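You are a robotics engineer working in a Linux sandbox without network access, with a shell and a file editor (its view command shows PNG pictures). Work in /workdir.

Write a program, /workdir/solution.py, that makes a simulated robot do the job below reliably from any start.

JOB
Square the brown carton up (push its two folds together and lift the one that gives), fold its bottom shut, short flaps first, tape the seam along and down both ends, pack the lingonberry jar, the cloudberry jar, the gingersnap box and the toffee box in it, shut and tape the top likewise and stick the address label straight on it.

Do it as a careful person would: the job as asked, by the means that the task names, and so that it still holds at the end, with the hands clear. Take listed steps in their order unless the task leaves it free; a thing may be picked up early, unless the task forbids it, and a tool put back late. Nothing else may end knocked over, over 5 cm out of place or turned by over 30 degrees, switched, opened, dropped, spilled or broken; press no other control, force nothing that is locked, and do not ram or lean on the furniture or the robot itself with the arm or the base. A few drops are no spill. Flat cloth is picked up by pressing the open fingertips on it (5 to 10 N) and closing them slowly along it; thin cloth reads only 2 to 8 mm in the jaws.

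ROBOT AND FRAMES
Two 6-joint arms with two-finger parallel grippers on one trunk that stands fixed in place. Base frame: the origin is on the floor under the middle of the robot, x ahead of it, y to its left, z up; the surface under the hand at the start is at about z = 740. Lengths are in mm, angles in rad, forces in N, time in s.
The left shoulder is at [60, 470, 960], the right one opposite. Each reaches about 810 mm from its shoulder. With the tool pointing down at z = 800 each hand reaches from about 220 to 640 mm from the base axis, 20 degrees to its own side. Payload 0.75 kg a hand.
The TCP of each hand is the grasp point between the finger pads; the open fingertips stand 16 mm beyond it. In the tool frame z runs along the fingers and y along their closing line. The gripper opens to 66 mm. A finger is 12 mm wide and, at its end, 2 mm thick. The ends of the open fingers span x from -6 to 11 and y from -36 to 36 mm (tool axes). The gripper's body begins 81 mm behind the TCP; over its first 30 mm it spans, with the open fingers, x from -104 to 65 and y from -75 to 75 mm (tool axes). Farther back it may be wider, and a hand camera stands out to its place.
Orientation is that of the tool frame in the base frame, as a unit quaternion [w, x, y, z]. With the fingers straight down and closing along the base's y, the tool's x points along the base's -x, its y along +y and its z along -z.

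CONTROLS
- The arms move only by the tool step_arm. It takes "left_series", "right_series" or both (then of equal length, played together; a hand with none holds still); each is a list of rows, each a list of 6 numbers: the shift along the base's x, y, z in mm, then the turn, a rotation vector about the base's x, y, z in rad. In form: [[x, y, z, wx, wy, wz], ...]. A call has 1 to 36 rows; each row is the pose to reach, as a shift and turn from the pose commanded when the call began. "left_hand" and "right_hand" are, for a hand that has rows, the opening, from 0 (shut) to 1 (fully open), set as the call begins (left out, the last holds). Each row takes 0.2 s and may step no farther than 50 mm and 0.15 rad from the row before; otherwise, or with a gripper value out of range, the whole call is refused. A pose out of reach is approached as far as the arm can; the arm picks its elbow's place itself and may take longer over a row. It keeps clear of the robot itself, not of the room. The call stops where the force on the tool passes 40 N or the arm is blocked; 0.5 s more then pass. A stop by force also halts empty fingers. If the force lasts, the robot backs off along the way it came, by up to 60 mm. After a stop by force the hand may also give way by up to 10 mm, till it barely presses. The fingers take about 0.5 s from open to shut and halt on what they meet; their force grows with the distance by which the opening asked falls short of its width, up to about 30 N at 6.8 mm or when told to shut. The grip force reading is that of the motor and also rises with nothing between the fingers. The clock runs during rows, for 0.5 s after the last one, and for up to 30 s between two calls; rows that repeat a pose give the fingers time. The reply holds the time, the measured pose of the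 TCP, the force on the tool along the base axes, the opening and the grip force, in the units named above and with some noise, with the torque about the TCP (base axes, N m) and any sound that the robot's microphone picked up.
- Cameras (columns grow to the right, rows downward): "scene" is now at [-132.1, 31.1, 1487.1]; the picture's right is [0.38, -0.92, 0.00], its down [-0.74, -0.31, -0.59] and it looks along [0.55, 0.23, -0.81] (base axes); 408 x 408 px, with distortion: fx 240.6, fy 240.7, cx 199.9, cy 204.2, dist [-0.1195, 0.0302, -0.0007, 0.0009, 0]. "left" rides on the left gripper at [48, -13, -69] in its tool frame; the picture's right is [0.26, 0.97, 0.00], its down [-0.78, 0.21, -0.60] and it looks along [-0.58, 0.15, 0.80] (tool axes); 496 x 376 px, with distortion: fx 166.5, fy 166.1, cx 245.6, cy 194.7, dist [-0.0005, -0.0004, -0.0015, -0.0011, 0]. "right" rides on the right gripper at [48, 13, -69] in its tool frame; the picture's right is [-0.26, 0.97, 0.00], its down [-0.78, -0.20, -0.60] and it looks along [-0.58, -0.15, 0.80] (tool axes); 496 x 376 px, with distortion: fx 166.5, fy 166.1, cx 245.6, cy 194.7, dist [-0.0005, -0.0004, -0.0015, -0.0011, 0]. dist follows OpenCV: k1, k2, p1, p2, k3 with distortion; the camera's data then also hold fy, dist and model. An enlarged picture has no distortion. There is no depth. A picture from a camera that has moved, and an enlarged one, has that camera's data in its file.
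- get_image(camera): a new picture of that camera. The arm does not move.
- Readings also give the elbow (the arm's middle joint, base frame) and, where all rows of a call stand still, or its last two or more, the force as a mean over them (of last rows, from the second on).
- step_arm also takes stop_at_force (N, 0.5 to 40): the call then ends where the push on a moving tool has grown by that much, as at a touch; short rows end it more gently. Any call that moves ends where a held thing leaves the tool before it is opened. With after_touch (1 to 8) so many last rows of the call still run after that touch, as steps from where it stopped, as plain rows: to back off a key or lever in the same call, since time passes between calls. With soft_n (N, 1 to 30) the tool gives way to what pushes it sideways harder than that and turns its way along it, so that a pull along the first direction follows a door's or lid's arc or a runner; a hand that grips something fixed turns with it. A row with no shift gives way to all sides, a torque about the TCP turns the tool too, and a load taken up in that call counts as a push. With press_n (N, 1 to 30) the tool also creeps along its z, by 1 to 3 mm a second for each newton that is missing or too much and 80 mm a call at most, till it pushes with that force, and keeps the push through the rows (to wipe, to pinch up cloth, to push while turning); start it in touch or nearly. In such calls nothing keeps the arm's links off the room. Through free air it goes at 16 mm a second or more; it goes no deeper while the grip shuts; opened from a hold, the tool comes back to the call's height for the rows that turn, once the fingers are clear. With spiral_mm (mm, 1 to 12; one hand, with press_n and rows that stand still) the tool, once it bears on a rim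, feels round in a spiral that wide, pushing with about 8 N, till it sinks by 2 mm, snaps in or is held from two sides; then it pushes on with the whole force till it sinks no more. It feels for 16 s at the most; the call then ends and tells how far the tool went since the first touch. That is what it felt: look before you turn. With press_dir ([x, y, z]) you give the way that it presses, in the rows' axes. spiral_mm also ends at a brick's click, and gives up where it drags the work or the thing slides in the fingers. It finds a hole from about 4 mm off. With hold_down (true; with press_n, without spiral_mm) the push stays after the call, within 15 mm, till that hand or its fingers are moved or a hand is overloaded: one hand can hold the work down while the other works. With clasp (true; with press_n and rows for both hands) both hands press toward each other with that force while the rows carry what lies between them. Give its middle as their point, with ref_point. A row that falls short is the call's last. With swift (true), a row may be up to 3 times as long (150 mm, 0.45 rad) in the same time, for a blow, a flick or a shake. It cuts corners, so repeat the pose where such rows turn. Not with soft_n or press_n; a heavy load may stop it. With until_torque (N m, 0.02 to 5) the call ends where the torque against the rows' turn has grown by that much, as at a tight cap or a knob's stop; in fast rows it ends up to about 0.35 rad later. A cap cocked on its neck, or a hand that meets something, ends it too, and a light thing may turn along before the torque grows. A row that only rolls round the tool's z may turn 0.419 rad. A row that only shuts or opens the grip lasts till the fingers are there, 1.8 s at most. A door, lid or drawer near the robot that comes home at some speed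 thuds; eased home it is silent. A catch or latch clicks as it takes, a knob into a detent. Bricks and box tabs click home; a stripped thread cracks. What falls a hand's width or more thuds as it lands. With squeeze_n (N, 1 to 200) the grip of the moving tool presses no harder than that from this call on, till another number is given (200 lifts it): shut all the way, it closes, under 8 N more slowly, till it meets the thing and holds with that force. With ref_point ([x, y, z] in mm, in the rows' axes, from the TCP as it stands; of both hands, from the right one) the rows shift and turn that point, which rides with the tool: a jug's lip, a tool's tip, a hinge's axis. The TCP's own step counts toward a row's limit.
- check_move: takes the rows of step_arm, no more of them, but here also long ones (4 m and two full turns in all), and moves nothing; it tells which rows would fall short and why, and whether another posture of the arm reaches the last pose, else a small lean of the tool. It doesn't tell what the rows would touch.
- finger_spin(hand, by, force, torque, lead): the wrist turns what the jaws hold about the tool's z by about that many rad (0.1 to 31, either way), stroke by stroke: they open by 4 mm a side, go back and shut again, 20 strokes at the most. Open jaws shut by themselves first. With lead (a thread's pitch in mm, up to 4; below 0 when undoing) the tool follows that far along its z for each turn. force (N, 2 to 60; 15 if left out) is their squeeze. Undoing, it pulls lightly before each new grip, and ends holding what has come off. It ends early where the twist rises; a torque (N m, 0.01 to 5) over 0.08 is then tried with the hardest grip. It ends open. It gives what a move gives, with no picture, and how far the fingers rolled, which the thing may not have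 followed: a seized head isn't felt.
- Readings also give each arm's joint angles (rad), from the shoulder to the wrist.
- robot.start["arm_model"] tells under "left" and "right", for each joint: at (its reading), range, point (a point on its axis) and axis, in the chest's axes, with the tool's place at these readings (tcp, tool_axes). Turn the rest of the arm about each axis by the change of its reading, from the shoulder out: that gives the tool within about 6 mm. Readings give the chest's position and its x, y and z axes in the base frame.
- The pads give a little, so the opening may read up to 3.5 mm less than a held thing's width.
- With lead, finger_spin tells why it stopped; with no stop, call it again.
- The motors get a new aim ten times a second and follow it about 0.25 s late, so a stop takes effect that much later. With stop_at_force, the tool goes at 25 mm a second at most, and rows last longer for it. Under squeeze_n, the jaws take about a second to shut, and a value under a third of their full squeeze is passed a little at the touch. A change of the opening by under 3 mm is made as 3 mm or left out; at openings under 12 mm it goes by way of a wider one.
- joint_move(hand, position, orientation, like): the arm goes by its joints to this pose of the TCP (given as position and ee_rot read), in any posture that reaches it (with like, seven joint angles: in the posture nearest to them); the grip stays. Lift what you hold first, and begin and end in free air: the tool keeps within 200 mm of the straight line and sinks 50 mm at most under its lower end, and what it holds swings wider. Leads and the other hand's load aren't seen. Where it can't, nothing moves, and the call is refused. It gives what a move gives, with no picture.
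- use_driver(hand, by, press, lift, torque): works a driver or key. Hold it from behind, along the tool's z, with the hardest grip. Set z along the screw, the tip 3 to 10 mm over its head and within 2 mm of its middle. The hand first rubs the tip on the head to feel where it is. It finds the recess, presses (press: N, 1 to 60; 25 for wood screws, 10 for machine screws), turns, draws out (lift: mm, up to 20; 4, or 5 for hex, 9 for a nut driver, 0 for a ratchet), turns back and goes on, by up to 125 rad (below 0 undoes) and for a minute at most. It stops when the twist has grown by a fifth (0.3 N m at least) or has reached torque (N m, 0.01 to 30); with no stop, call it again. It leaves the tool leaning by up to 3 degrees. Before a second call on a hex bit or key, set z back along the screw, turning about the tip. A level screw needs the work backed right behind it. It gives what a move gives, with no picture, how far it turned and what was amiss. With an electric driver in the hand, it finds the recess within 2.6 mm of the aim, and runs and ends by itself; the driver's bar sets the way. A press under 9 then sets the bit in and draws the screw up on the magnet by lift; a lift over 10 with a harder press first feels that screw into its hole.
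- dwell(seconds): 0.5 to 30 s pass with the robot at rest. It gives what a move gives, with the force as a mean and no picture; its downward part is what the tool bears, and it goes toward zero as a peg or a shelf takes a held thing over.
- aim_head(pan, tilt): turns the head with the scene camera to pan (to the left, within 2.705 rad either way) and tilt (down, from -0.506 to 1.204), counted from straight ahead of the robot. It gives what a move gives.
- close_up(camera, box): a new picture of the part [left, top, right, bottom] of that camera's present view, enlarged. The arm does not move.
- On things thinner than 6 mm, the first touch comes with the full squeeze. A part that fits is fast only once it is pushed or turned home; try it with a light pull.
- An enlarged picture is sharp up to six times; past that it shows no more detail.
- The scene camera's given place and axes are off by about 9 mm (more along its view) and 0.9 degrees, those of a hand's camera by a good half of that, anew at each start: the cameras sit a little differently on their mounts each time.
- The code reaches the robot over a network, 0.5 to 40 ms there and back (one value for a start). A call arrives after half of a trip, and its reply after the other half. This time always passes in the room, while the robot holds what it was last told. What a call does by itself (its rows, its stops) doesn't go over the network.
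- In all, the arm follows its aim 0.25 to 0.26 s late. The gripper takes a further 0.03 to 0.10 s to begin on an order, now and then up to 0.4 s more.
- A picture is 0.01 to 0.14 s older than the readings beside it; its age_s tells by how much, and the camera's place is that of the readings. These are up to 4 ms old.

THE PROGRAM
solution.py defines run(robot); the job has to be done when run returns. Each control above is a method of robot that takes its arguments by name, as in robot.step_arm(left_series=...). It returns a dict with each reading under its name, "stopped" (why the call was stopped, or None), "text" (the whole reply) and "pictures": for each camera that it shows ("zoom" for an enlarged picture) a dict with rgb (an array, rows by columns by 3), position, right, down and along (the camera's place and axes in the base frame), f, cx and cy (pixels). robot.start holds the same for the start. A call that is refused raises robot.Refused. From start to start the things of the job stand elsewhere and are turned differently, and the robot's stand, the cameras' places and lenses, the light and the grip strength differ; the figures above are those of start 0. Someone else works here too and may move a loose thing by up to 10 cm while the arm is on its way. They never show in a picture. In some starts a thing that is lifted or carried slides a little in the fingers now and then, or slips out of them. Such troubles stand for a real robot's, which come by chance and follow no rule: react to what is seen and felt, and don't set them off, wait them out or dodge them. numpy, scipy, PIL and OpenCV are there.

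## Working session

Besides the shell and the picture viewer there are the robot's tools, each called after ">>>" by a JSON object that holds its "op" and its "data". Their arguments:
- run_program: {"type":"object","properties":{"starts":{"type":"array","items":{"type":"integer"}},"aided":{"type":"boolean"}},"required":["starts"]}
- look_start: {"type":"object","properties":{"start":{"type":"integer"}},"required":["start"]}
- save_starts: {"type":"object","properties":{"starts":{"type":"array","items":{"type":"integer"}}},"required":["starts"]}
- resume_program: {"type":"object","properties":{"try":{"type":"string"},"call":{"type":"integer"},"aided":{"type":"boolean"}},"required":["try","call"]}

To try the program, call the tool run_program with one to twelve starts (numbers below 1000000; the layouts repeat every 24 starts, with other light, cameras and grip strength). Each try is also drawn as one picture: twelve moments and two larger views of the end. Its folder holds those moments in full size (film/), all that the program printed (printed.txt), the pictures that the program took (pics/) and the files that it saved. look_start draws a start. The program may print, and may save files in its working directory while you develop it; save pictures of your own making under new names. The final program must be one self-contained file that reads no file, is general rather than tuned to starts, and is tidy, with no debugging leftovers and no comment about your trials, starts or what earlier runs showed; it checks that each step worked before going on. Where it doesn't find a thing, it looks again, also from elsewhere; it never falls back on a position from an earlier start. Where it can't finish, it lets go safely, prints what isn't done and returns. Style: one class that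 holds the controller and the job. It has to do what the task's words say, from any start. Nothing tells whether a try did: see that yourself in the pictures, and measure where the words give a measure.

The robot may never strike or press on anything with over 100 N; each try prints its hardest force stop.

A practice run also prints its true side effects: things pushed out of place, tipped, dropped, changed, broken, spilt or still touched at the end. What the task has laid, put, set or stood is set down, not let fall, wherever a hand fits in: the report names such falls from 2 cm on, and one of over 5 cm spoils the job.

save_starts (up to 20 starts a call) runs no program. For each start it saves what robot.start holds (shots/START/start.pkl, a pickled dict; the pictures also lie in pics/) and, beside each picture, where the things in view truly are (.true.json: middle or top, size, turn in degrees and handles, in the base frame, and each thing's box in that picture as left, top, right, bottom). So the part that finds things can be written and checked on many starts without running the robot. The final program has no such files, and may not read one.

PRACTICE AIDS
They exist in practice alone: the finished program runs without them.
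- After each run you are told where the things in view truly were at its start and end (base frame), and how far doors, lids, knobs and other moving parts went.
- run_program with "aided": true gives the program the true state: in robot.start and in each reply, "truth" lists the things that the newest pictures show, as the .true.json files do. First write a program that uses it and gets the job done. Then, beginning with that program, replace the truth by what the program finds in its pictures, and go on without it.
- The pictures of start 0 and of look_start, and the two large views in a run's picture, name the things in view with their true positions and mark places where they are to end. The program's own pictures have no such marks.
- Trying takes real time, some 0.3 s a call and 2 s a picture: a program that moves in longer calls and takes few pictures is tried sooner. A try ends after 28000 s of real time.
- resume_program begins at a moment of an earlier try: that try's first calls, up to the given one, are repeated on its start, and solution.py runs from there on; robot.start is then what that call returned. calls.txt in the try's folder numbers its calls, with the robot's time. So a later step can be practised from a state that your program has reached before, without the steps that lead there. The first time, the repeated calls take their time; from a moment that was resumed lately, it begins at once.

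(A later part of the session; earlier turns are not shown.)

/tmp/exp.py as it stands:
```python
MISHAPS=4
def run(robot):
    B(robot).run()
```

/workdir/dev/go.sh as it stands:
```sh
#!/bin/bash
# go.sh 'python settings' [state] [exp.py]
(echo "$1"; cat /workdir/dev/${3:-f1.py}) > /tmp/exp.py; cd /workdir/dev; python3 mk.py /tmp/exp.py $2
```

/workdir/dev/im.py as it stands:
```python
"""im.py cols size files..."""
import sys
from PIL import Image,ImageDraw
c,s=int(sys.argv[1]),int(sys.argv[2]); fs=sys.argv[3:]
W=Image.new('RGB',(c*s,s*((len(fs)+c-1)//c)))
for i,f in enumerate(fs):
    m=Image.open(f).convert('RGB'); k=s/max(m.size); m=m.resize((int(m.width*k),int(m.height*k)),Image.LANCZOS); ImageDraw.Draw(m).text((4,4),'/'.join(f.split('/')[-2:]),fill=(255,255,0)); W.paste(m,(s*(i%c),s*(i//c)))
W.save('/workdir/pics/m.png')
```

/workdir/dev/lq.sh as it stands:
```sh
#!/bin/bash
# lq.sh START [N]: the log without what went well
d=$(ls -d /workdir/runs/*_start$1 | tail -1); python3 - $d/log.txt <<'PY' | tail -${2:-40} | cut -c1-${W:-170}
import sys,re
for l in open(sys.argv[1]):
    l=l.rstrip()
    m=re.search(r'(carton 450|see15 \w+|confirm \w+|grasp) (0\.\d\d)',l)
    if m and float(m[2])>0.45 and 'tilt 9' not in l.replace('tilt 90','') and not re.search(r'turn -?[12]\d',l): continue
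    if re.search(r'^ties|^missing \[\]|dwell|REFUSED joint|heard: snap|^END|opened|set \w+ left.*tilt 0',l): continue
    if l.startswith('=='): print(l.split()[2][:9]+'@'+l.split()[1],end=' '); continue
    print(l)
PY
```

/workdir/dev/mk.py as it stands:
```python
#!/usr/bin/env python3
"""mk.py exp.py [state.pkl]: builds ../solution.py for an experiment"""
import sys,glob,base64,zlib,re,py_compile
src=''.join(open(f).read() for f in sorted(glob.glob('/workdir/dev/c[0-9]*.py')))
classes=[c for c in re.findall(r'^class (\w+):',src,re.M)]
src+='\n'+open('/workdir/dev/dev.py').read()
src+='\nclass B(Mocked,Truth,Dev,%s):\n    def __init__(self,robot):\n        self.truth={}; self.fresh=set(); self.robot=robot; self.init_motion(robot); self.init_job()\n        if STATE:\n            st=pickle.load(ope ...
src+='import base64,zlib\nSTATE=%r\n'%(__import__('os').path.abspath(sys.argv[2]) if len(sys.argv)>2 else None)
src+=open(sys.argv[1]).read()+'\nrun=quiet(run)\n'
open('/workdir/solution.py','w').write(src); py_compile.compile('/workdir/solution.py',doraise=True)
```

```bash
cd /workdir/dev; grep -n "GUN\b\|GUN_\|ROLLER\|HANDLE" c0_geom.py c3_plan.py c4_shape.py | head -40; sed -n '/def gun_ways/,/def at_seam/p' c4_shape.py; cat ../runs/121_start197/printed.txt; ls ../runs/121_start197/pics | tail -50 | grep png | tr '\n' ' '; W=170 ./lq.sh 165 | tail -32
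```

```text
c4_shape.py:8:ROLLER, ROLLER_RADIUS = vec(141.5, -50.5, 0), 12.0
c4_shape.py:19:HANDLE = 22.0                               # the width of the tape gun's handle
c4_shape.py:23:GUN_HEIGHT = 29.0                           # of its middle plane when it lies on its side
c4_shape.py:24:GUN = [block((-153, -29, -18), (-14, -7, 18)), block((-14, -16, -27), (94, 33, 29)), block((16, -46, -27), (64, 63, 29)),
c4_shape.py:26:GUN_PINCH = (vec(-38, -18, -4), tool(180))  # the hand on the handle, its camera toward the nose
c4_shape.py:27:GUN_GRASP = relative(GUN_PINCH, (np.zeros(3), np.eye(3)))
c4_shape.py:39:    return math.degrees(np.linalg.norm(turn_of(grasp[1] @ GUN_GRASP[1].T)))
c4_shape.py:108:    flat, radius = END - 6, ROLLER_RADIUS + 5
c4_shape.py:195:        return carrier((middle + off * normal + vec(0, y, 0) - axes @ ROLLER, axes), grasp)
c4_shape.py:296:        top, walls, gun = carton['top'], carton_boxes(carton), placed(grasp, GUN)
c4_shape.py:303:            room = min(room.min() - 10, self.clearance('right', right, avoid, walls, HANDLE, gun).min() + 16)
c4_shape.py:308:                apart = self.clearance('left', left, [], self.arm_boxes('right', right[1], HANDLE, gun), HOLDING, []) - 4
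c4_shape.py:352:    def gun_ways(gun, grasp=GUN_GRASP):
c4_shape.py:356:        path = [carrier((vec(*gun[0][:2], TABLE + 63 * sin(a) + GUN_HEIGHT * cos(a)), gun[1] @ rx(a)),
c4_shape.py:357:                        between(GUN_GRASP, grasp, min(1, (12 + 0.6 * a) / swivel))) for a in (0, 22, 34, 46, 58, 66)]
c4_shape.py:365:        places = [p for p in places if p is places[0] or gaps(skin(placed(p, GUN), 20)[None], self.obstacles('gun'))[0] > 8]
c4_shape.py:523:                 lambda c, b: self.last_end_way(shut(c), GUN_GRASP, free, min(b, 14))[0],
c4_shape.py:527:                 lambda c, b: self.choose(self.first_end_ways(shut(c), GUN_GRASP), free, carton_boxes(shut(c)), 20, b, openings=grips,
c4_shape.py:528:                                          held={'right': placed(GUN_GRASP, GUN)}, bends=TAPING)[0]]
    def gun_ways(gun, grasp=GUN_GRASP):
        """The right hand takes the lying gun by its handle and rolls it up on its nose, so that it can't swivel.
        If it has swivelled all the same, the table turns it back while it is rolled down again."""
        swivel = max(1.0, swivel_of(grasp))
        path = [carrier((vec(*gun[0][:2], TABLE + 63 * sin(a) + GUN_HEIGHT * cos(a)), gun[1] @ rx(a)),
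                        between(GUN_GRASP, grasp, min(1, (12 + 0.6 * a) / swivel))) for a in (0, 22, 34, 46, 58, 66)]
        for skew, lean in ((0, 0), (6, 0), (-6, 0), (6, 6), (12, 6), (12, 12), (16, 16), (-12, 0)):
            first = path[0][0] + 20 * sin(lean) * UP, gun[1] @ rx(lean) @ rz(skew) @ gun[1].T @ path[0][1]
            yield (skew, lean), {'right': [raised(first, 70), first, *path[1:-1], raised(path[-1], 130)]}

    def gun_ways_back(self, gun):
        """To where the gun lay, or a little farther from the robot's base."""
        places = [(gun[0] + vec(shift, 0, 0), gun[1]) for shift in (0, 11, 22)]
        places = [p for p in places if p is places[0] or gaps(skin(placed(p, GUN), 20)[None], self.obstacles('gun'))[0] > 8]
        for ways in zip(*[self.gun_ways(place, self.grasp) for place in places]):
            for place, (_, paths) in zip(places, ways):
                yield place, {'right': paths['right'][::-1]}

    @staticmethod
    def item_grasp(name, dip):
        """The tool's pose in an item's frame."""
        return vec(0, 0, SIZES[name][2] / 2 - (12 if 'jar' in name else 7)), tool(0, dip)

    def item_ways(self, hand, name, frame, dips, rolls):
        """Down onto an item, or onto its place, from above. A box may be taken with the hand rolled to one side."""
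        toward = bearing(frame[0] - shoulder_of(hand))
        yaws = toward + np.arange(0, 360, 30) if 'jar' in name else yaw_of(frame) + vec(0, 180)
        for roll, dip in itertools.product((0,) if 'jar' in name else rolls, dips):
            for yaw in sorted(yaws, key=lambda a: abs(wrap(a - toward))):
                position, axes = within((frame[0], rz(yaw)), self.item_grasp(name, dip))
                pose = reaching(position + 11 * axes[:, 2] + abs(roll) / 12 * UP, rz(yaw) @ rx(roll) @ rz(-yaw) @ axes, 11 * UP)
                yield dip, {hand: [raised(pose, 75), pose]}

    def packing_ways(self, name, dip):
        """The jars go in the middle, and the boxes at the ends, where the hand has to lean inward with them."""
        half, end = SIZES[name] / 2, 1 - 2 * (len(self.packed) % 2)
        for heading in (90, -90):
            if 'jar' in name:
                frames = [(vec(0, y * end, 5 + half[2]), rz(heading)) for y in (32, 30)]
            else:
                frames = [within((vec(x * end, y * np.sign(heading), 8), ry(-lean * end)), (vec(end * half[1], 0, half[2]), rz(heading)))
                          for x, lean in ((42, 22), (39, 22), (41, 26), (38, 18)) for y in (60 - half[0], 50 - half[0])]
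            for frame in frames:
                frame = within(self.carton['floor'], frame)
                pose = within(frame, self.item_grasp(name, dip))
                yield frame, {'right': [raised(pose, 185), raised(pose, 60), pose]}

    @staticmethod
    def label_grasp(skew, dip, roll):
        """The tool's pose in the frame of the label's pinched end; x runs along the label."""
        return reaching(np.zeros(3), tool(skew, dip, roll), (4, 0, TIP))

    def peel_ways(self, label):
        """The left hand pinches the end of the label that hangs over the feeder's edge, and draws it off."""
        end = within(label, (vec(0, LABEL_PINCH - LABEL[1] / 2, 0), rz(90)))
        for dip, skew, roll in itertools.product((12, 20), (0, -15, 15, -30, 30, -45), (90, -90)):
            pose = within(end, self.label_grasp(skew, dip, roll))
            path = [raised(backed(pose, 45), 30), backed(pose, 45), pose, raised(pose, 60), raised(pose, 130)]
            yield (skew, dip, roll), {'left': path}

    def laying_way(self, key, shift=0.0, twist=0.0):
        """The left hand brings the label over the carton, lays it on from its free end, and draws back."""
        free, slope = LABEL[1] - LABEL_PINCH, 33 - key[1]
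        grasp = relative((vec(0, shift, 0), rz(twist)), self.label_grasp(*key))
        stations = [(-100, 95, 0), (20, 95, 0),
                    *[(free * (1 - cos(a)) - 2, free * sin(a), np.interp(a, (5, 30), (slope, 0))) for a in range(38, 1, -6)],
                    (-28, 3, slope), (-60, 12, slope), (-70, 50, slope)]
        ends = [(vec(x + LABEL_PINCH - LABEL[1] / 2, LABEL_PLACE, UPRIGHT + height), ry(tilt)) for x, height, tilt in stations]
        return [(key, {'left': [within(self.carton['floor'], within(end, grasp)) for end in ends]})]

    @staticmethod
    def on_label(x, skew, dip):
        return reaching(vec(x, LABEL_PLACE, UPRIGHT), facing('right', dip, skew), HEEL)

    def wipe_ways(self):
        for dip, skew in itertools.product((55, 65, 45), (0, 12, -12)):
            yield (skew, dip), {'right': [within(self.carton['floor'], self.on_label(x, skew, dip)) for x in (50, -52)]}

    # -------------------------------------------------------------- the places

    def foot_room(self, carton, frames, without=()):
        """How far the carton keeps from other things at these frames."""
        return gaps(span(frames, carton), self.obstacles('carton', *without)).min()

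    def carrying_room(self, carton, goal):
        """The room on the way to a goal; the carton needn't keep farther from anything than it is now."""
        frames = carried(carton, goal['frame'], 12)
        return min(self.foot_room(carton, frames[1:]) + max(5, 15 - self.foot_room(carton, frames[:1])), self.foot_room(goal, frames[-1:]) + 5)

    @staticmethod
    def best_of(candidates, tests, enough, least=-12.0):
        """The first candidate that has enough room in all tests, else the one with the most: its room and itself."""
        best = (least, None)
        for candidate in candidates:
            room = np.inf
            for test in tests:
                room = min(room, test(candidate, best[0] + 1))
                if room <= best[0] + 1.5:
                    break
            else:
                best = (room, candidate)
                if room >= enough:
                    break
        return best

    def room_for(self, ways, opening, beat, without=(), **options):
        room, _, paths, _ = self.choose(ways, self.obstacles('carton', *without), [], 12, beat, openings=for_both(opening), **options)
        return room if paths else -np.inf

    def rolling_room(self, carton, goal, beat):
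        return self.room_for(self.clasp_ways(carton, goal), CLASPING, beat, kink=0.4)

    def standing_place(self, lying, top, beat=-12.0):
        """Where a lying carton can be stood up."""
        y, yaw = lying['floor'][0][1], yaw_of(lying['floor'])
        if self.room_for(self.pinch_ways(lying, lying), 30, beat) < beat:
            return -np.inf, None
        places = (standing_carton(u, v, w, top) for w in (yaw, -90) for v in (y, y + 40, y - 40) for u in (330, 300, 360, 275))
        return self.best_of(places, [lambda c, b: self.carrying_room(lying, c), lambda c, b: self.room_for(self.pinch_ways(lying, c), 30, max(b, beat))], 7)

    def turning_place(self, lying, top, beat=-12.0):
        """Where a lying carton can be turned to, so that a hand gets between it and the robot to stand it up."""
        def turned(goal, shift):
            return {**lying, **lying_carton(*(lying['floor'][0] + shift * rz((yaw + goal) / 2)[:, 0])[:2], goal, lying['lean'], top == UPRIGHT)}

        yaw = yaw_of(lying['floor'])
        least = min(self.foot_room(lying, [lying['frame']]), 12)
        places = (turned(goal, shift) for shift in (0, 30, 60, -30, 90) for goal in (-45, -55, -35, -65) if goal > yaw + 5)
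        return self.best_of(places, [
            lambda c, b: self.foot_room(lying, [between(lying['frame'], c['frame'], t) for t in (0.3, 0.6, 1)]) - least + 10,
            lambda c, b: self.standing_place(c, top, max(b, beat))[0],
            lambda c, b: self.room_for(self.turn_ways(lying, c), 0, max(b, beat))], 7, beat)

    def squaring_place(self, flat):
        """Where there is room to square the flat carton up, best also to stand it up, and how far to shove it."""
        x, y = within(flat['floor'], (vec(70, 0, 0), np.eye(3)))[0][:2]
        yaw = yaw_of(flat['floor'])
        moves = sorted(itertools.product(range(310, 491, 20), range(-160, 161, 20), {-90, -80, -70, -100, yaw}),
                       key=lambda m: math.hypot(m[0] - 440, m[1], 2 * (m[2] - yaw), 2 * (m[2] + 80)))
        places = [lying_carton(u - 70 * cos(w), y + v - 70 * sin(w), w, flat['lean']) for u, v, w in moves]
        least = min(self.foot_room(flat, [flat['frame']]) - 1, 8)
        places = [flat] + [c for c in places if self.foot_room(flat, [between(flat['frame'], c['frame'], t) for t in (0.3, 0.6, 1)]) >= least]
        tests = [lambda c, b: self.room_for(self.square_ways(*c), 0, b),
                 lambda c, b: np.inf if c[0] is flat else self.room_for(self.drag_ways(flat, c[0]), 66, b),
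                 lambda c, b: self.foot_room(squared(*c), [squared(*c, 25)['frame']]),
                 lambda c, b: self.standing_place(squared(*c, 60), BOTTOM_UP, b)[0],
                 lambda c, b: self.standing_place(squared(*c, 15), BOTTOM_UP, b)[0]]
        best = self.best_of(((c, shove) for c in places if c['floor'][0][0] > 400 for shove in (45, 0, 80)), tests, 7, 4)
        if best[1] is None:
            tests[-2:] = [lambda c, b: max(place(squared(*c), BOTTOM_UP, b)[0] for place in (self.standing_place, self.turning_place))]
            best = self.best_of(((c, shove) for c in places for shove in (45, 0, 80)), tests, 6, -8)
        return best

    def lying_place(self, carton, beat=-12.0):
        """Where the carton, its bottom taped, can be rolled over and then stood up."""
        y = carton['floor'][0][1]
        places = (lying_carton(u, y + v, w, shut=True) for w in (-70, -85) for v in (-30, 0, -70) for u in (420, 400, 445, 380, 470))
        return self.best_of(places, [
            lambda c, b: self.foot_room(carton, carried(carton, (c['frame'][0], c['frame'][1] @ rx(180)), 16)[1:]) + 5,
            lambda c, b: self.rolling_room(carton, c, max(b, beat)),
            lambda c, b: self.standing_place(c, UPRIGHT, max(b, beat) - 3)[0] + 3], 10)

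    def working_place(self, top):
        """Where the hands have room to shut and tape the carton."""
        gone = ITEMS if top == UPRIGHT else ()
        free = self.obstacles('carton', 'gun', *gone)
        grips = {'left': 66, 'right': 22}
        shut = lambda c: {**c, 'upper': np.full(4, 90.0)}
        opened = lambda c: {**c, 'upper': SPLAYED * (top == UPRIGHT)}
        tests = [lambda c, b: self.foot_room(c, [c['frame']]) + 5,
                 lambda c, b: self.room_for(self.pinch_ways(c, c), 30, b - 5) + 5,
                 lambda c, b: self.last_end_way(shut(c), GUN_GRASP, free, min(b, 14))[0],
                 lambda c, b: self.room_for(self.short_flap_ways(c), 66, b - 5, gone) + 5,
                 lambda c, b: max(self.second_flap_rooms(opened(c), gone).values()) + 5,
                 lambda c, b: self.room_for(self.first_flap_ways(opened(c), gone), 50, b - 5, gone) + 5,
                 lambda c, b: self.choose(self.first_end_ways(shut(c), GUN_GRASP), free, carton_boxes(shut(c)), 20, b, openings=grips,
                                          held={'right': placed(GUN_GRASP, GUN)}, bends=TAPING)[0]]
        if top == BOTTOM_UP:
            tests.append(lambda c, b: self.lying_place(shut(c), b - 5)[0] + 5)
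        else:
            tests.append(lambda c, b: self.room_for(self.splay_ways(c), 0, b - 5) + 5)
        spots = sorted(itertools.product(range(300, 421, 20), range(-220, -39, 20), (-42, -50, -58, -66)),
                       key=lambda s: math.hypot(s[0] - 360, s[1] + 130, 4 * (s[2] + 50)))
        return self.best_of((standing_carton(*s, top) for s in spots), tests, 11 if top == BOTTOM_UP else 5.5)

    def item_in_hand(self, name, dip):
        return placed(relative(self.item_grasp(name, dip), (np.zeros(3), np.eye(3))), [block(-SIZES[name] / 2, SIZES[name] / 2)])

    def ways_in(self, name):
        """For each dip of the right hand that leaves it about the most room in the carton: the item's place and the path."""
        sides = [b for (_, part), b in carton_panels(self.carton).items() if part != 'lower']
        found = {dip: self.choose(self.packing_ways(name, dip), self.obstacles('carton', name) + sides, [], 6, bends={'right': 1},
                                  openings={'right': SIZES[name][1] + 8}, held={'right': [] if 'jar' in name else self.item_in_hand(name, dip)})
                 for dip in (78, 85, 70, 62)}
        least = min(4, max(f[0] for f in found.values()) - 1)
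        return {dip: (f[1], f[2]['right']) for dip, f in found.items() if f[0] >= least}

    def item_room(self, hand, name, frame, dips, beat=-np.inf, rolls=(0,)):
        return self.choose(self.item_ways(hand, name, frame, dips, rolls), self.obstacles(name), [], 6, beat,
                           openings={hand: SIZES[name][1] + GAPE}, bends={hand: 1})

    def free_places(self, name, spots, apart, yaws=(-90, -65, -115, -40)):
        """The item's frames at those spots where it stands firmly, on the table or on the board, and apart from other things."""
        half, others = SIZES[name] / 2, self.obstacles(name, 'board')
        for (x, y), yaw in itertools.product(spots, (0,) if 'jar' in name else yaws):
            points = vec(x, y, TABLE + 4) + skin([block(-half * (1, 1, 0), half * (1, 1, 0))], 30) @ rz(yaw).T
            beside = gaps(points[:, None], self.world['board']).min() > 10
            if beside or gaps((points[:, None] + vec(x, y, TABLE + 4)) / 2, self.world['board']).max() < -3.9:
                if gaps((points + 15 * UP)[None], others, 100.0)[0] > apart:
                    yield vec(x, y, TABLE + 8 * (not beside) + half[2]), rz(yaw)

    def passing_place(self, name, left, right):
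        """Where the left hand can set an item down for the right hand to take it, each at one of its dips."""
        spots = sorted(itertools.product(range(240, 481, 15), range(-210, 151, 15)), key=lambda p: math.hypot(p[0] - 300, p[1]))
        return self.best_of(self.free_places(name, spots, 18), [lambda f, b: self.item_room('right', name, f, right, b)[0],
                                                                lambda f, b: self.item_room('left', name, f, left, b)[0]], 6)

    def drawn_place(self, name):
        """Where a box can be slid to sideways, so that the left hand needn't be rolled to take it."""
        position, axes = frame = self.things[name]
        spots = [(position + side * shift * axes[:, 1])[:2] for shift in (20, 32, 44, 56) for side in (1, -1)]
        places = (p for p in self.free_places(name, spots, 14, [yaw_of(frame)]) if abs(p[0][2] - position[2]) < 3)
        return self.best_of(places, [lambda f, b: self.item_room('left', name, f, DIPS, b)[0]], 6)

    def spare_place(self, name, dips):
        """Where the left hand can set an item down out of everything's way."""
        start = self.things[name][0]
        spots = sorted(itertools.product(range(270, 511, 20), range(120, 601, 20)), key=lambda p: math.dist(p, start[:2]))
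        return self.best_of(self.free_places(name, spots, 75), [lambda f, b: self.item_room('left', name, f, dips, b)[0]], 6)
Mishap: the tape gun has slipped out.
Mishap: there is no room to stand the carton up.
Mishap: there is no room to stand the carton up.
Mishap: there is no room to stand the carton up.
Mishap: there is no room to stand the carton up.
Not done: pack the gingersnap box, pack the toffee box, pack the lingonberry jar, pack the cloudberry jar, shut and tape the top, stick the label on.
472_left.png 474_left.png 476_zoom.png 477_zoom.png 478_zoom.png 479_zoom.png 480_zoom.png 489_zoom.png 490_zoom.png 491_zoom.png 492_zoom.png 493_zoom.png 494_zoom.png 496_right.png 498_right.png 500_right.png 502_right.png 505_left.png 507_left.png 509_left.png 511_zoom.png 512_zoom.png 513_zoom.png 514_zoom.png 515_zoom.png 681    see150 gun 0.10 [ 633. -614.]
683    see600 gun 0.36 [ 636. -172.]
685    see220 gun 0.16 [ 923. -718.] [ 280. -539.    2.] 61 tilt 176
687    see220 gun 0.22 [ 874. -863.]
689    see220 gun 0.24 [ 681. -320.] [  38. -141.    2.] 10 tilt 176
691    see220 gun 0.34 [ 633. -174.]
694    see220 gun 0.28 [609.  -7.]
696    see220 gun 0.18 [901. 115.]
698    see220 gun 0.19 [869. 603.]
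Mishap: the gun is not to be seen.
709    see15 gun 0.04 [ 472. -540.]
711    see150 gun 0.10 [ 633. -614.]
713    see600 gun 0.36 [ 636. -172.]
715    see220 gun 0.16 [ 815. -643.] [ 172. -463.    2.] 81 tilt 176
717    see220 gun 0.22 [ 871. -863.]
719    see220 gun 0.26 [ 681. -319.] [  39. -140.    2.] 10 tilt 176
721    see220 gun 0.34 [ 633. -174.]
724    see220 gun 0.28 [608.  -6.]
726    see220 gun 0.16 [908. 128.]
728    see220 gun 0.19 [861. 600.]
tape@730 731    see15 gun 0.04 [ 471. -518.]
733    see150 gun 0.10 [ 631. -614.]
735    see600 gun 0.36 [ 636. -173.]
737    see220 gun 0.16 [ 947. -793.] [ 305. -614.    2.] -49 tilt 176
739    see220 gun 0.21 [ 877. -864.]
741    see220 gun 0.25 [ 680. -320.] [  38. -141.    2.] 10 tilt 176
743    see220 gun 0.35 [ 633. -174.]
746    see220 gun 0.27 [607.  -5.]
748    see220 gun 0.17 [899. 115.]
750    see220 gun 0.19 [861. 601.]
Mishap: the gun is not to be seen.
EXC KeyError('mishaps') [('run', 2752), ('run', 2770), ('run', 2060), ('do_job', 2046), ('let_everything_go', 2728)]
```

```bash
cd /workdir/dev; sed -n 1,45p c4_shape.py; ls ../runs/117_start165/ | grep -E "^s(6|7)" | head -30 | tr '\n' ' '; ls ../runs/121_start197/pics | grep png | awk -F_ '$1>232 && $1<290' | tr '\n' ' '
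```

```text
CARD = 3.5
SIZES = dict(zip(ITEMS, (vec(85, 50, 40), vec(70, 45, 35), vec(52, 52, 66), vec(52, 52, 66))))
SIDES = ('near', 'right', 'far', 'left')
LONG, SHORT = (0, 2), (1, 3)                # the flaps by their sides
END = 103.5                                 # from the carton's middle to the outside of an end wall
BOTTOM_UP, UPRIGHT = 175.0, 105.5           # height of the shut end above the table
ROLLER, ROLLER_RADIUS = vec(141.5, -50.5, 0), 12.0
FIRST, LAST = 158.0, -168.0                 # where the roller begins and ends on the carton's outline
SPLAYED = vec(-58, 0, -58, 0)                # where the flaps rest while the carton is packed
ASTRIDE = 58.0                              # the opening of the hand that folds the bottom's first long flap
CLASPING = {'left': 0, 'right': 40}          # the openings of the hands that clasp the carton
HOLDING = 40.0                              # the opening of the hand that holds the taped flaps down, clear of the creases
TAPING = {'left': 1, 'right': -1}           # the sides to which the wrists are bent
FLAT = 12.0                                 # the lean up to which the carton counts as flat
DIPS = (75, 60, 48, 88)                     # at which the left hand may take an item
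ROLLS = (0, 9, -9, 18, -18, 25, -25)        # how far it may be rolled to reach a box; it can lift one at the first three
GAPE = 12.0                                 # how much wider than an item the hand opens
HANDLE = 22.0                               # the width of the tape gun's handle
LABEL = vec(76, 114)
LABEL_PLACE = -26.0                         # how far from the seam its middle goes
LABEL_PINCH = 14.0                          # how far the fingertips reach onto it
GUN_HEIGHT = 29.0                           # of its middle plane when it lies on its side
GUN = [block((-153, -29, -18), (-14, -7, 18)), block((-14, -16, -27), (94, 33, 29)), block((16, -46, -27), (64, 63, 29)),
       block((-2, -34, -27), (82, 51, 29)), block((70, -45, -29), (135, -20, 29)), block((128, -63, -29), (154, -26, 29))]
GUN_PINCH = (vec(-38, -18, -4), tool(180))  # the hand on the handle, its camera toward the nose
GUN_GRASP = relative(GUN_PINCH, (np.zeros(3), np.eye(3)))


def lying_carton(x, y, yaw, lean=90.0, shut=False):
    """The carton on a long wall whose middle is at x, y; its `upper` end faces the robot."""
    floor = (vec(x, y, TABLE), rz(yaw))
    return {'floor': floor, 'frame': within(floor, (vec(70 * cos(lean), 0, CARD + 70 * sin(lean)), rx(90))), 'lean': lean,
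            'upper': np.zeros(4), 'lower': np.full(4, 90.0 * shut), 'top': None}


def swivel_of(grasp):
    """How far the tape gun has turned in the jaws."""
    return math.degrees(np.linalg.norm(turn_of(grasp[1] @ GUN_GRASP[1].T)))


def yaw_of(frame):
    return bearing(frame[1][:, 0])


s602_carton.png s604_confirm.png s612_carton.png s614_confirm.png s626_carton.png s627_thing.png s629_thing.png s631_thing.png s633_thing.png s635_thing.png s637_thing.png s639_thing.png s642_thing.png s644_thing.png s646_thing.png s648_mishap.png s656_carton.png s657_thing.png s659_thing.png s661_thing.png s663_thing.png s665_thing.png s667_thing.png s669_thing.png s672_thing.png s674_thing.png s676_thing.png s678_thing.png s679_thing.png s681_thing.png 260_right.png 273_right.png 289_zoom.png 
```

```bash
cd /workdir/dev; D=../runs/117_start165; E=../runs/121_start197/pics; ls $E | grep png | awk -F_ '$1>289 && $1<340' | tr '\n' ' '; python3 im.py 3 520 $D/s648_mishap.png $D/s683_thing.png $D/s691_thing.png $E/289_zoom.png $E/$(ls $E | grep 'zoom.png' | awk -F_ '$1>289' | sed -n 1p) $E/$(ls $E | grep 'zoom.png' | awk -F_ '$1>289' | sed -n 3p)
```

```text
290_zoom.png 291_zoom.png 292_zoom.png 293_zoom.png 294_zoom.png 295_zoom.png 296_zoom.png 298_right.png 300_right.png 302_right.png 304_right.png 307_left.png 309_left.png 311_left.png 314_zoom.png 315_zoom.png 316_zoom.png 317_zoom.png 318_zoom.png 319_zoom.png 321_right.png 327_zoom.png 
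```

View /workdir/pics/m.png

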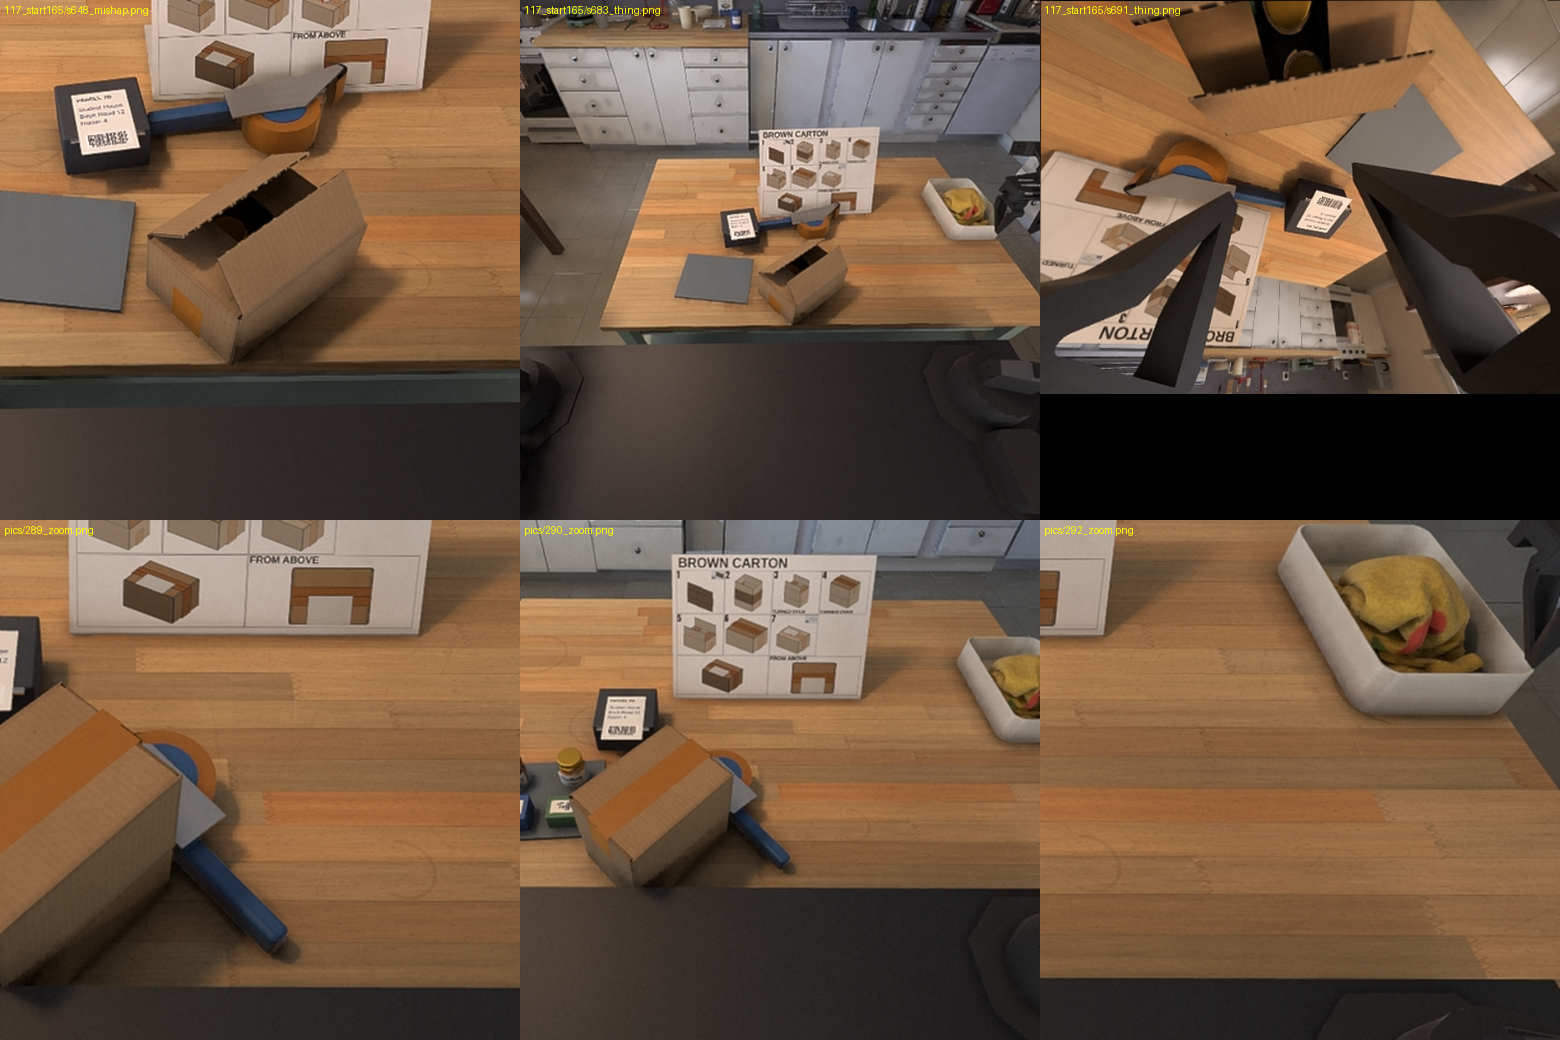

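```bash
cd /workdir/dev; ./go.sh 'MISHAPS=5'
```

```text
(no output)
```

>>> {"op": "run_program", "data": {"starts": [193,196,200,180,181,182,183,184,188,190,191,194], "aided": true}}

```text
start 193: the program ran to its end; ended at 1214 s after 660 calls; force stops 0; side effects: none; picture: runs/123_start193/film.png
truly, at the start (base frame, mm): brown carton middle [383.0, -115.0, 742.0], turned -77.0 degrees; lingonberry jar middle [315.0, 186.0, 781.0], turned 110.0 degrees; brown carton inside top [340.0, -125.0, 813.0], turned -77.0 degrees; cloudberry jar middle [277.0, 290.0, 781.0], turned 110.0 degrees; gingersnap box middle [397.0, 216.0, 768.0], turned 110.0 degrees; toffee box middle [359.0, 320.0, 765.0], turned 110.0 degrees; address label middle [506.0, 215.0, 815.0], turned -88.0 degrees; preserve board middle [336.0, 253.0, 744.0], turned 110.0 degrees; label feeder middle [532.0, 216.0, 777.0], turned -88.0 degrees; brown carton left bottom flap middle [296.0, -104.0, 748.0], turned to 0.0 degrees (shut 90.0, open 0.0); brown carton front bottom flap middle [299.0, -134.0, 742.0], turned to 0.0 degrees (shut 90.0, open 0.0); brown carton left wall middle [377.0, -86.0, 748.0], turned to 2.0 degrees (shut 90.0, open 0.0); brown carton left top flap middle [457.0, -67.0, 748.0], turned to 0.0 degrees (shut 90.0, open 0.0); brown carton back bottom flap middle [331.0, -271.0, 751.0], turned to 0.0 degrees (shut 90.0, open 0.0); brown carton front top flap middle [467.0, -95.0, 742.0], turned to 0.0 degrees (shut 90.0, open 0.0); brown carton back wall middle [415.0, -251.0, 751.0], turned to 178.0 degrees (shut 90.0, open 0.0)
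truly, at the end (base frame, mm): brown carton middle [419.0, -75.0, 792.0], turned -54.0 degrees; cloudberry jar middle [338.0, -136.0, 776.0], turned -41.0 degrees; address label middle [340.0, -132.0, 845.0], turned -143.0 degrees; blue tape gun middle [393.0, -447.0, 769.0], turned 16.0 degrees; brown carton right top flap middle [400.0, -173.0, 839.0], turned to 89.9 degrees (shut 90.0, open 0.0); preserve board middle [336.0, 253.0, 744.0], turned 110.0 degrees; brown carton right wall middle [422.0, -202.0, 792.0], turned to 88.3 degrees (shut 90.0, open 0.0); brown carton back top flap middle [334.0, -142.0, 843.0], turned to 90.2 degrees (shut 90.0, open 0.0)
truly, parts that move: brown carton left bottom flap turns from 90 (shut) to 0 (open) degrees: 0 at the start, -3 to 149.8 on the way, 89.7 at the end; brown carton front bottom flap turns from 90 (shut) to 0 (open) degrees: 0 at the start, -1.6 to 90.5 on the way, 90 at the end; brown carton left wall turns from 90 (shut) to 0 (open) degrees: 2 at the start, 2 to 135.1 on the way, 88.3 at the end; brown carton left top flap turns from 90 (shut) to 0 (open) degrees: 0 at the start, 0 to 131.6 on the way, 89.9 at the end; brown carton back bottom flap turns from 90 (shut) to 0 (open) degrees: 0 at the start, -1.8 to 90.5 on the way, 90 at the end; brown carton front top flap turns from 90 (shut) to 0 (open) degrees: 0 at the start, -101.3 to 90.9 on the way, 90.2 at the end; brown carton back wall turns from 90 (shut) to 0 (open) degrees: 178 at the start, 45 to 178 on the way, 91.7 at the end; brown carton back top flap turns from 90 (shut) to 0 (open) degrees: 0 at the start, -113.7 to 90.5 on the way, 90.2 at the end
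END

start 196: the program ran to its end; ended at 937 s after 578 calls; force stops 0; side effects: lingonberry jar was let fall 5 cm into its place; picture: runs/123_start196/film.png
truly, at the start (base frame, mm): brown carton middle [468.0, 2.0, 742.0], turned -96.0 degrees; lingonberry jar middle [381.0, 371.0, 781.0], turned -86.0 degrees; brown carton inside top [423.0, 7.0, 813.0], turned -96.0 degrees; cloudberry jar middle [389.0, 261.0, 781.0], turned -86.0 degrees; gingersnap box middle [294.0, 364.0, 768.0], turned -86.0 degrees; toffee box middle [303.0, 255.0, 765.0], turned -86.0 degrees; address label middle [507.0, 249.0, 815.0], turned -78.0 degrees; brown carton left bottom flap middle [389.0, 41.0, 748.0], turned to 0.0 degrees (shut 90.0, open 0.0); brown carton front bottom flap middle [382.0, 11.0, 742.0], turned to 0.0 degrees (shut 90.0, open 0.0); brown carton left wall middle [471.0, 32.0, 748.0], turned to 2.0 degrees (shut 90.0, open 0.0); brown carton back bottom flap middle [366.0, -128.0, 751.0], turned to 0.0 degrees (shut 90.0, open 0.0); brown carton back wall middle [452.0, -137.0, 751.0], turned to 178.0 degrees (shut 90.0, open 0.0); preserve board middle [343.0, 313.0, 744.0], turned -86.0 degrees; brown carton left top flap middle [553.0, 22.0, 748.0], turned to 0.0 degrees (shut 90.0, open 0.0); brown carton front top flap middle [553.0, -8.0, 742.0], turned to 0.0 degrees (shut 90.0, open 0.0); brown carton back top flap middle [538.0, -147.0, 751.0], turned to 0.0 degrees (shut 90.0, open 0.0)
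truly, at the end (base frame, mm): brown carton middle [418.0, -97.0, 792.0], turned -53.0 degrees; lingonberry jar middle [423.0, 412.0, 773.0], turned -39.0 degrees; brown carton inside top [361.0, -140.0, 748.0], turned -53.0 degrees; cloudberry jar middle [392.0, -119.0, 777.0], turned -89.0 degrees; gingersnap box middle [342.0, -85.0, 767.0], turned 40.0 degrees; toffee box middle [378.0, -202.0, 765.0], turned -142.0 degrees; address label middle [507.0, 249.0, 815.0], turned -78.0 degrees; yellow t-shirt middle [657.0, -619.0, 781.0], its own corners (two of the hem, then the upper outer ends) [[661.0, -683.0, 745.0], [661.0, -630.0, 745.0], [761.0, -598.0, 745.0], [582.0, -676.0, 745.0]], the middle of its top edge [669.0, -553.0, 746.0], 18% lying open; washing tub middle [670.0, -627.0, 775.0], turned 0.0 degrees; blue tape gun middle [396.0, -348.0, 769.0], turned 15.0 degrees; preserve board middle [343.0, 313.0, 744.0], turned -86.0 degrees; brown carton right top flap middle [424.0, -224.0, 875.0], turned to -0.4 degrees (shut 90.0, open 0.0)
truly, parts that move: brown carton left bottom flap turns from 90 (shut) to 0 (open) degrees: 0 at the start, 0 to 154.5 on the way, 89.9 at the end; brown carton front bottom flap turns from 90 (shut) to 0 (open) degrees: 0 at the start, -1.5 to 90.4 on the way, 90.2 at the end; brown carton left wall turns from 90 (shut) to 0 (open) degrees: 2 at the start, 2 to 135 on the way, 87.4 at the end; brown carton back bottom flap turns from 90 (shut) to 0 (open) degrees: 0 at the start, -1.8 to 90.5 on the way, 90.1 at the end; brown carton back wall turns from 90 (shut) to 0 (open) degrees: 178 at the start, 45 to 178 on the way, 92.6 at the end; brown carton left top flap turns from 90 (shut) to 0 (open) degrees: 0 at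 the start, 0 to 0 on the way, 0 at the end; brown carton front top flap turns from 90 (shut) to 0 (open) degrees: 0 at the start, -104.6 to 3 on the way, -59.7 at the end; brown carton back top flap turns from 90 (shut) to 0 (open) degrees: 0 at the start, -114.4 to 3.2 on the way, -65.8 at the end
EXC KeyError('mishaps') [('run', 2855), ('run', 2873), ('run', 2118), ('do_job', 2104), ('let_everything_go', 2831)]

start 200: the program ran to its end; ended at 1178 s after 623 calls; force stops 0; side effects: none; picture: runs/123_start200/film.png
truly, at the start (base frame, mm): brown carton middle [442.0, -133.0, 742.0], turned -89.0 degrees; lingonberry jar middle [321.0, 153.0, 781.0], turned 87.0 degrees; brown carton inside top [398.0, -134.0, 813.0], turned -89.0 degrees; cloudberry jar middle [327.0, 263.0, 781.0], turned 87.0 degrees; gingersnap box middle [408.0, 148.0, 768.0], turned 87.0 degrees; toffee box middle [414.0, 258.0, 765.0], turned 87.0 degrees; address label middle [518.0, 76.0, 815.0], turned -84.0 degrees; brown carton left bottom flap middle [360.0, -105.0, 748.0], turned to 0.0 degrees (shut 90.0, open 0.0); brown carton front bottom flap middle [356.0, -135.0, 742.0], turned to 0.0 degrees (shut 90.0, open 0.0); brown carton left wall middle [442.0, -103.0, 748.0], turned to 2.0 degrees (shut 90.0, open 0.0); brown carton back bottom flap middle [359.0, -275.0, 751.0], turned to 0.0 degrees (shut 90.0, open 0.0); preserve board middle [366.0, 206.0, 744.0], turned 87.0 degrees; brown carton back wall middle [445.0, -273.0, 751.0], turned to 178.0 degrees (shut 90.0, open 0.0); brown carton left top flap middle [524.0, -102.0, 748.0], turned to 0.0 degrees (shut 90.0, open 0.0); brown carton front top flap middle [529.0, -132.0,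 742.0], turned to 0.0 degrees (shut 90.0, open 0.0); brown carton back top flap middle [531.0, -272.0, 751.0], turned to 0.0 degrees (shut 90.0, open 0.0)
truly, at the end (base frame, mm): brown carton middle [410.0, -90.0, 792.0], turned -56.0 degrees; cloudberry jar middle [326.0, -149.0, 776.0], turned -32.0 degrees; address label middle [327.0, -143.0, 845.0], turned -147.0 degrees; blue tape gun middle [425.0, -536.0, 769.0], turned -4.0 degrees; brown carton right top flap middle [387.0, -188.0, 839.0], turned to 89.9 degrees (shut 90.0, open 0.0); brown carton right wall middle [408.0, -217.0, 792.0], turned to 87.5 degrees (shut 90.0, open 0.0); brown carton back top flap middle [323.0, -155.0, 843.0], turned to 90.2 degrees (shut 90.0, open 0.0)
truly, parts that move: brown carton left bottom flap turns from 90 (shut) to 0 (open) degrees: 0 at the start, -3.4 to 151.3 on the way, 89.7 at the end; brown carton front bottom flap turns from 90 (shut) to 0 (open) degrees: 0 at the start, -0.9 to 90.4 on the way, 90 at the end; brown carton left wall turns from 90 (shut) to 0 (open) degrees: 2 at the start, 2 to 135.1 on the way, 87.5 at the end; brown carton back bottom flap turns from 90 (shut) to 0 (open) degrees: 0 at the start, -1.6 to 90.6 on the way, 90 at the end; brown carton back wall turns from 90 (shut) to 0 (open) degrees: 178 at the start, 45 to 178 on the way, 92.5 at the end; brown carton left top flap turns from 90 (shut) to 0 (open) degrees: 0 at the start, 0 to 134.7 on the way, 89.9 at the end; brown carton front top flap turns from 90 (shut) to 0 (open) degrees: 0 at the start, -105.1 to 90.8 on the way, 90.2 at the end; brown carton back top flap turns from 90 (shut) to 0 (open) degrees: 0 at the start, -113.7 to 90.4 on the way, 90.2 at the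 end
END

start 180: the program ran to its end; ended at 1221 s after 630 calls; force stops 0; side effects: none; picture: runs/123_start180/film.png
truly, at the start (base frame, mm): brown carton middle [307.0, -49.0, 742.0], turned -79.0 degrees; lingonberry jar middle [232.0, 338.0, 781.0], turned 84.0 degrees; brown carton inside top [263.0, -58.0, 813.0], turned -79.0 degrees; cloudberry jar middle [244.0, 447.0, 781.0], turned 84.0 degrees; gingersnap box middle [318.0, 328.0, 768.0], turned 84.0 degrees; toffee box middle [331.0, 438.0, 765.0], turned 84.0 degrees; address label middle [446.0, 340.0, 815.0], turned -113.0 degrees; brown carton left wall middle [301.0, -20.0, 748.0], turned to 2.0 degrees (shut 90.0, open 0.0); brown carton left bottom flap middle [220.0, -35.0, 748.0], turned to 0.0 degrees (shut 90.0, open 0.0); brown carton left top flap middle [382.0, -4.0, 748.0], turned to 0.0 degrees (shut 90.0, open 0.0); brown carton front bottom flap middle [222.0, -66.0, 742.0], turned to 0.0 degrees (shut 90.0, open 0.0); brown carton front top flap middle [392.0, -33.0, 742.0], turned to 0.0 degrees (shut 90.0, open 0.0); brown carton back wall middle [333.0, -187.0, 751.0], turned to 178.0 degrees (shut 90.0, open 0.0); brown carton back bottom flap middle [248.0, -203.0, 751.0], turned to 0.0 degrees (shut 90.0, open 0.0); brown carton back top flap middle [418.0, -171.0, 751.0], turned to 0.0 degrees (shut 90.0, open 0.0); label feeder middle [470.0, 330.0, 777.0], turned -113.0 degrees
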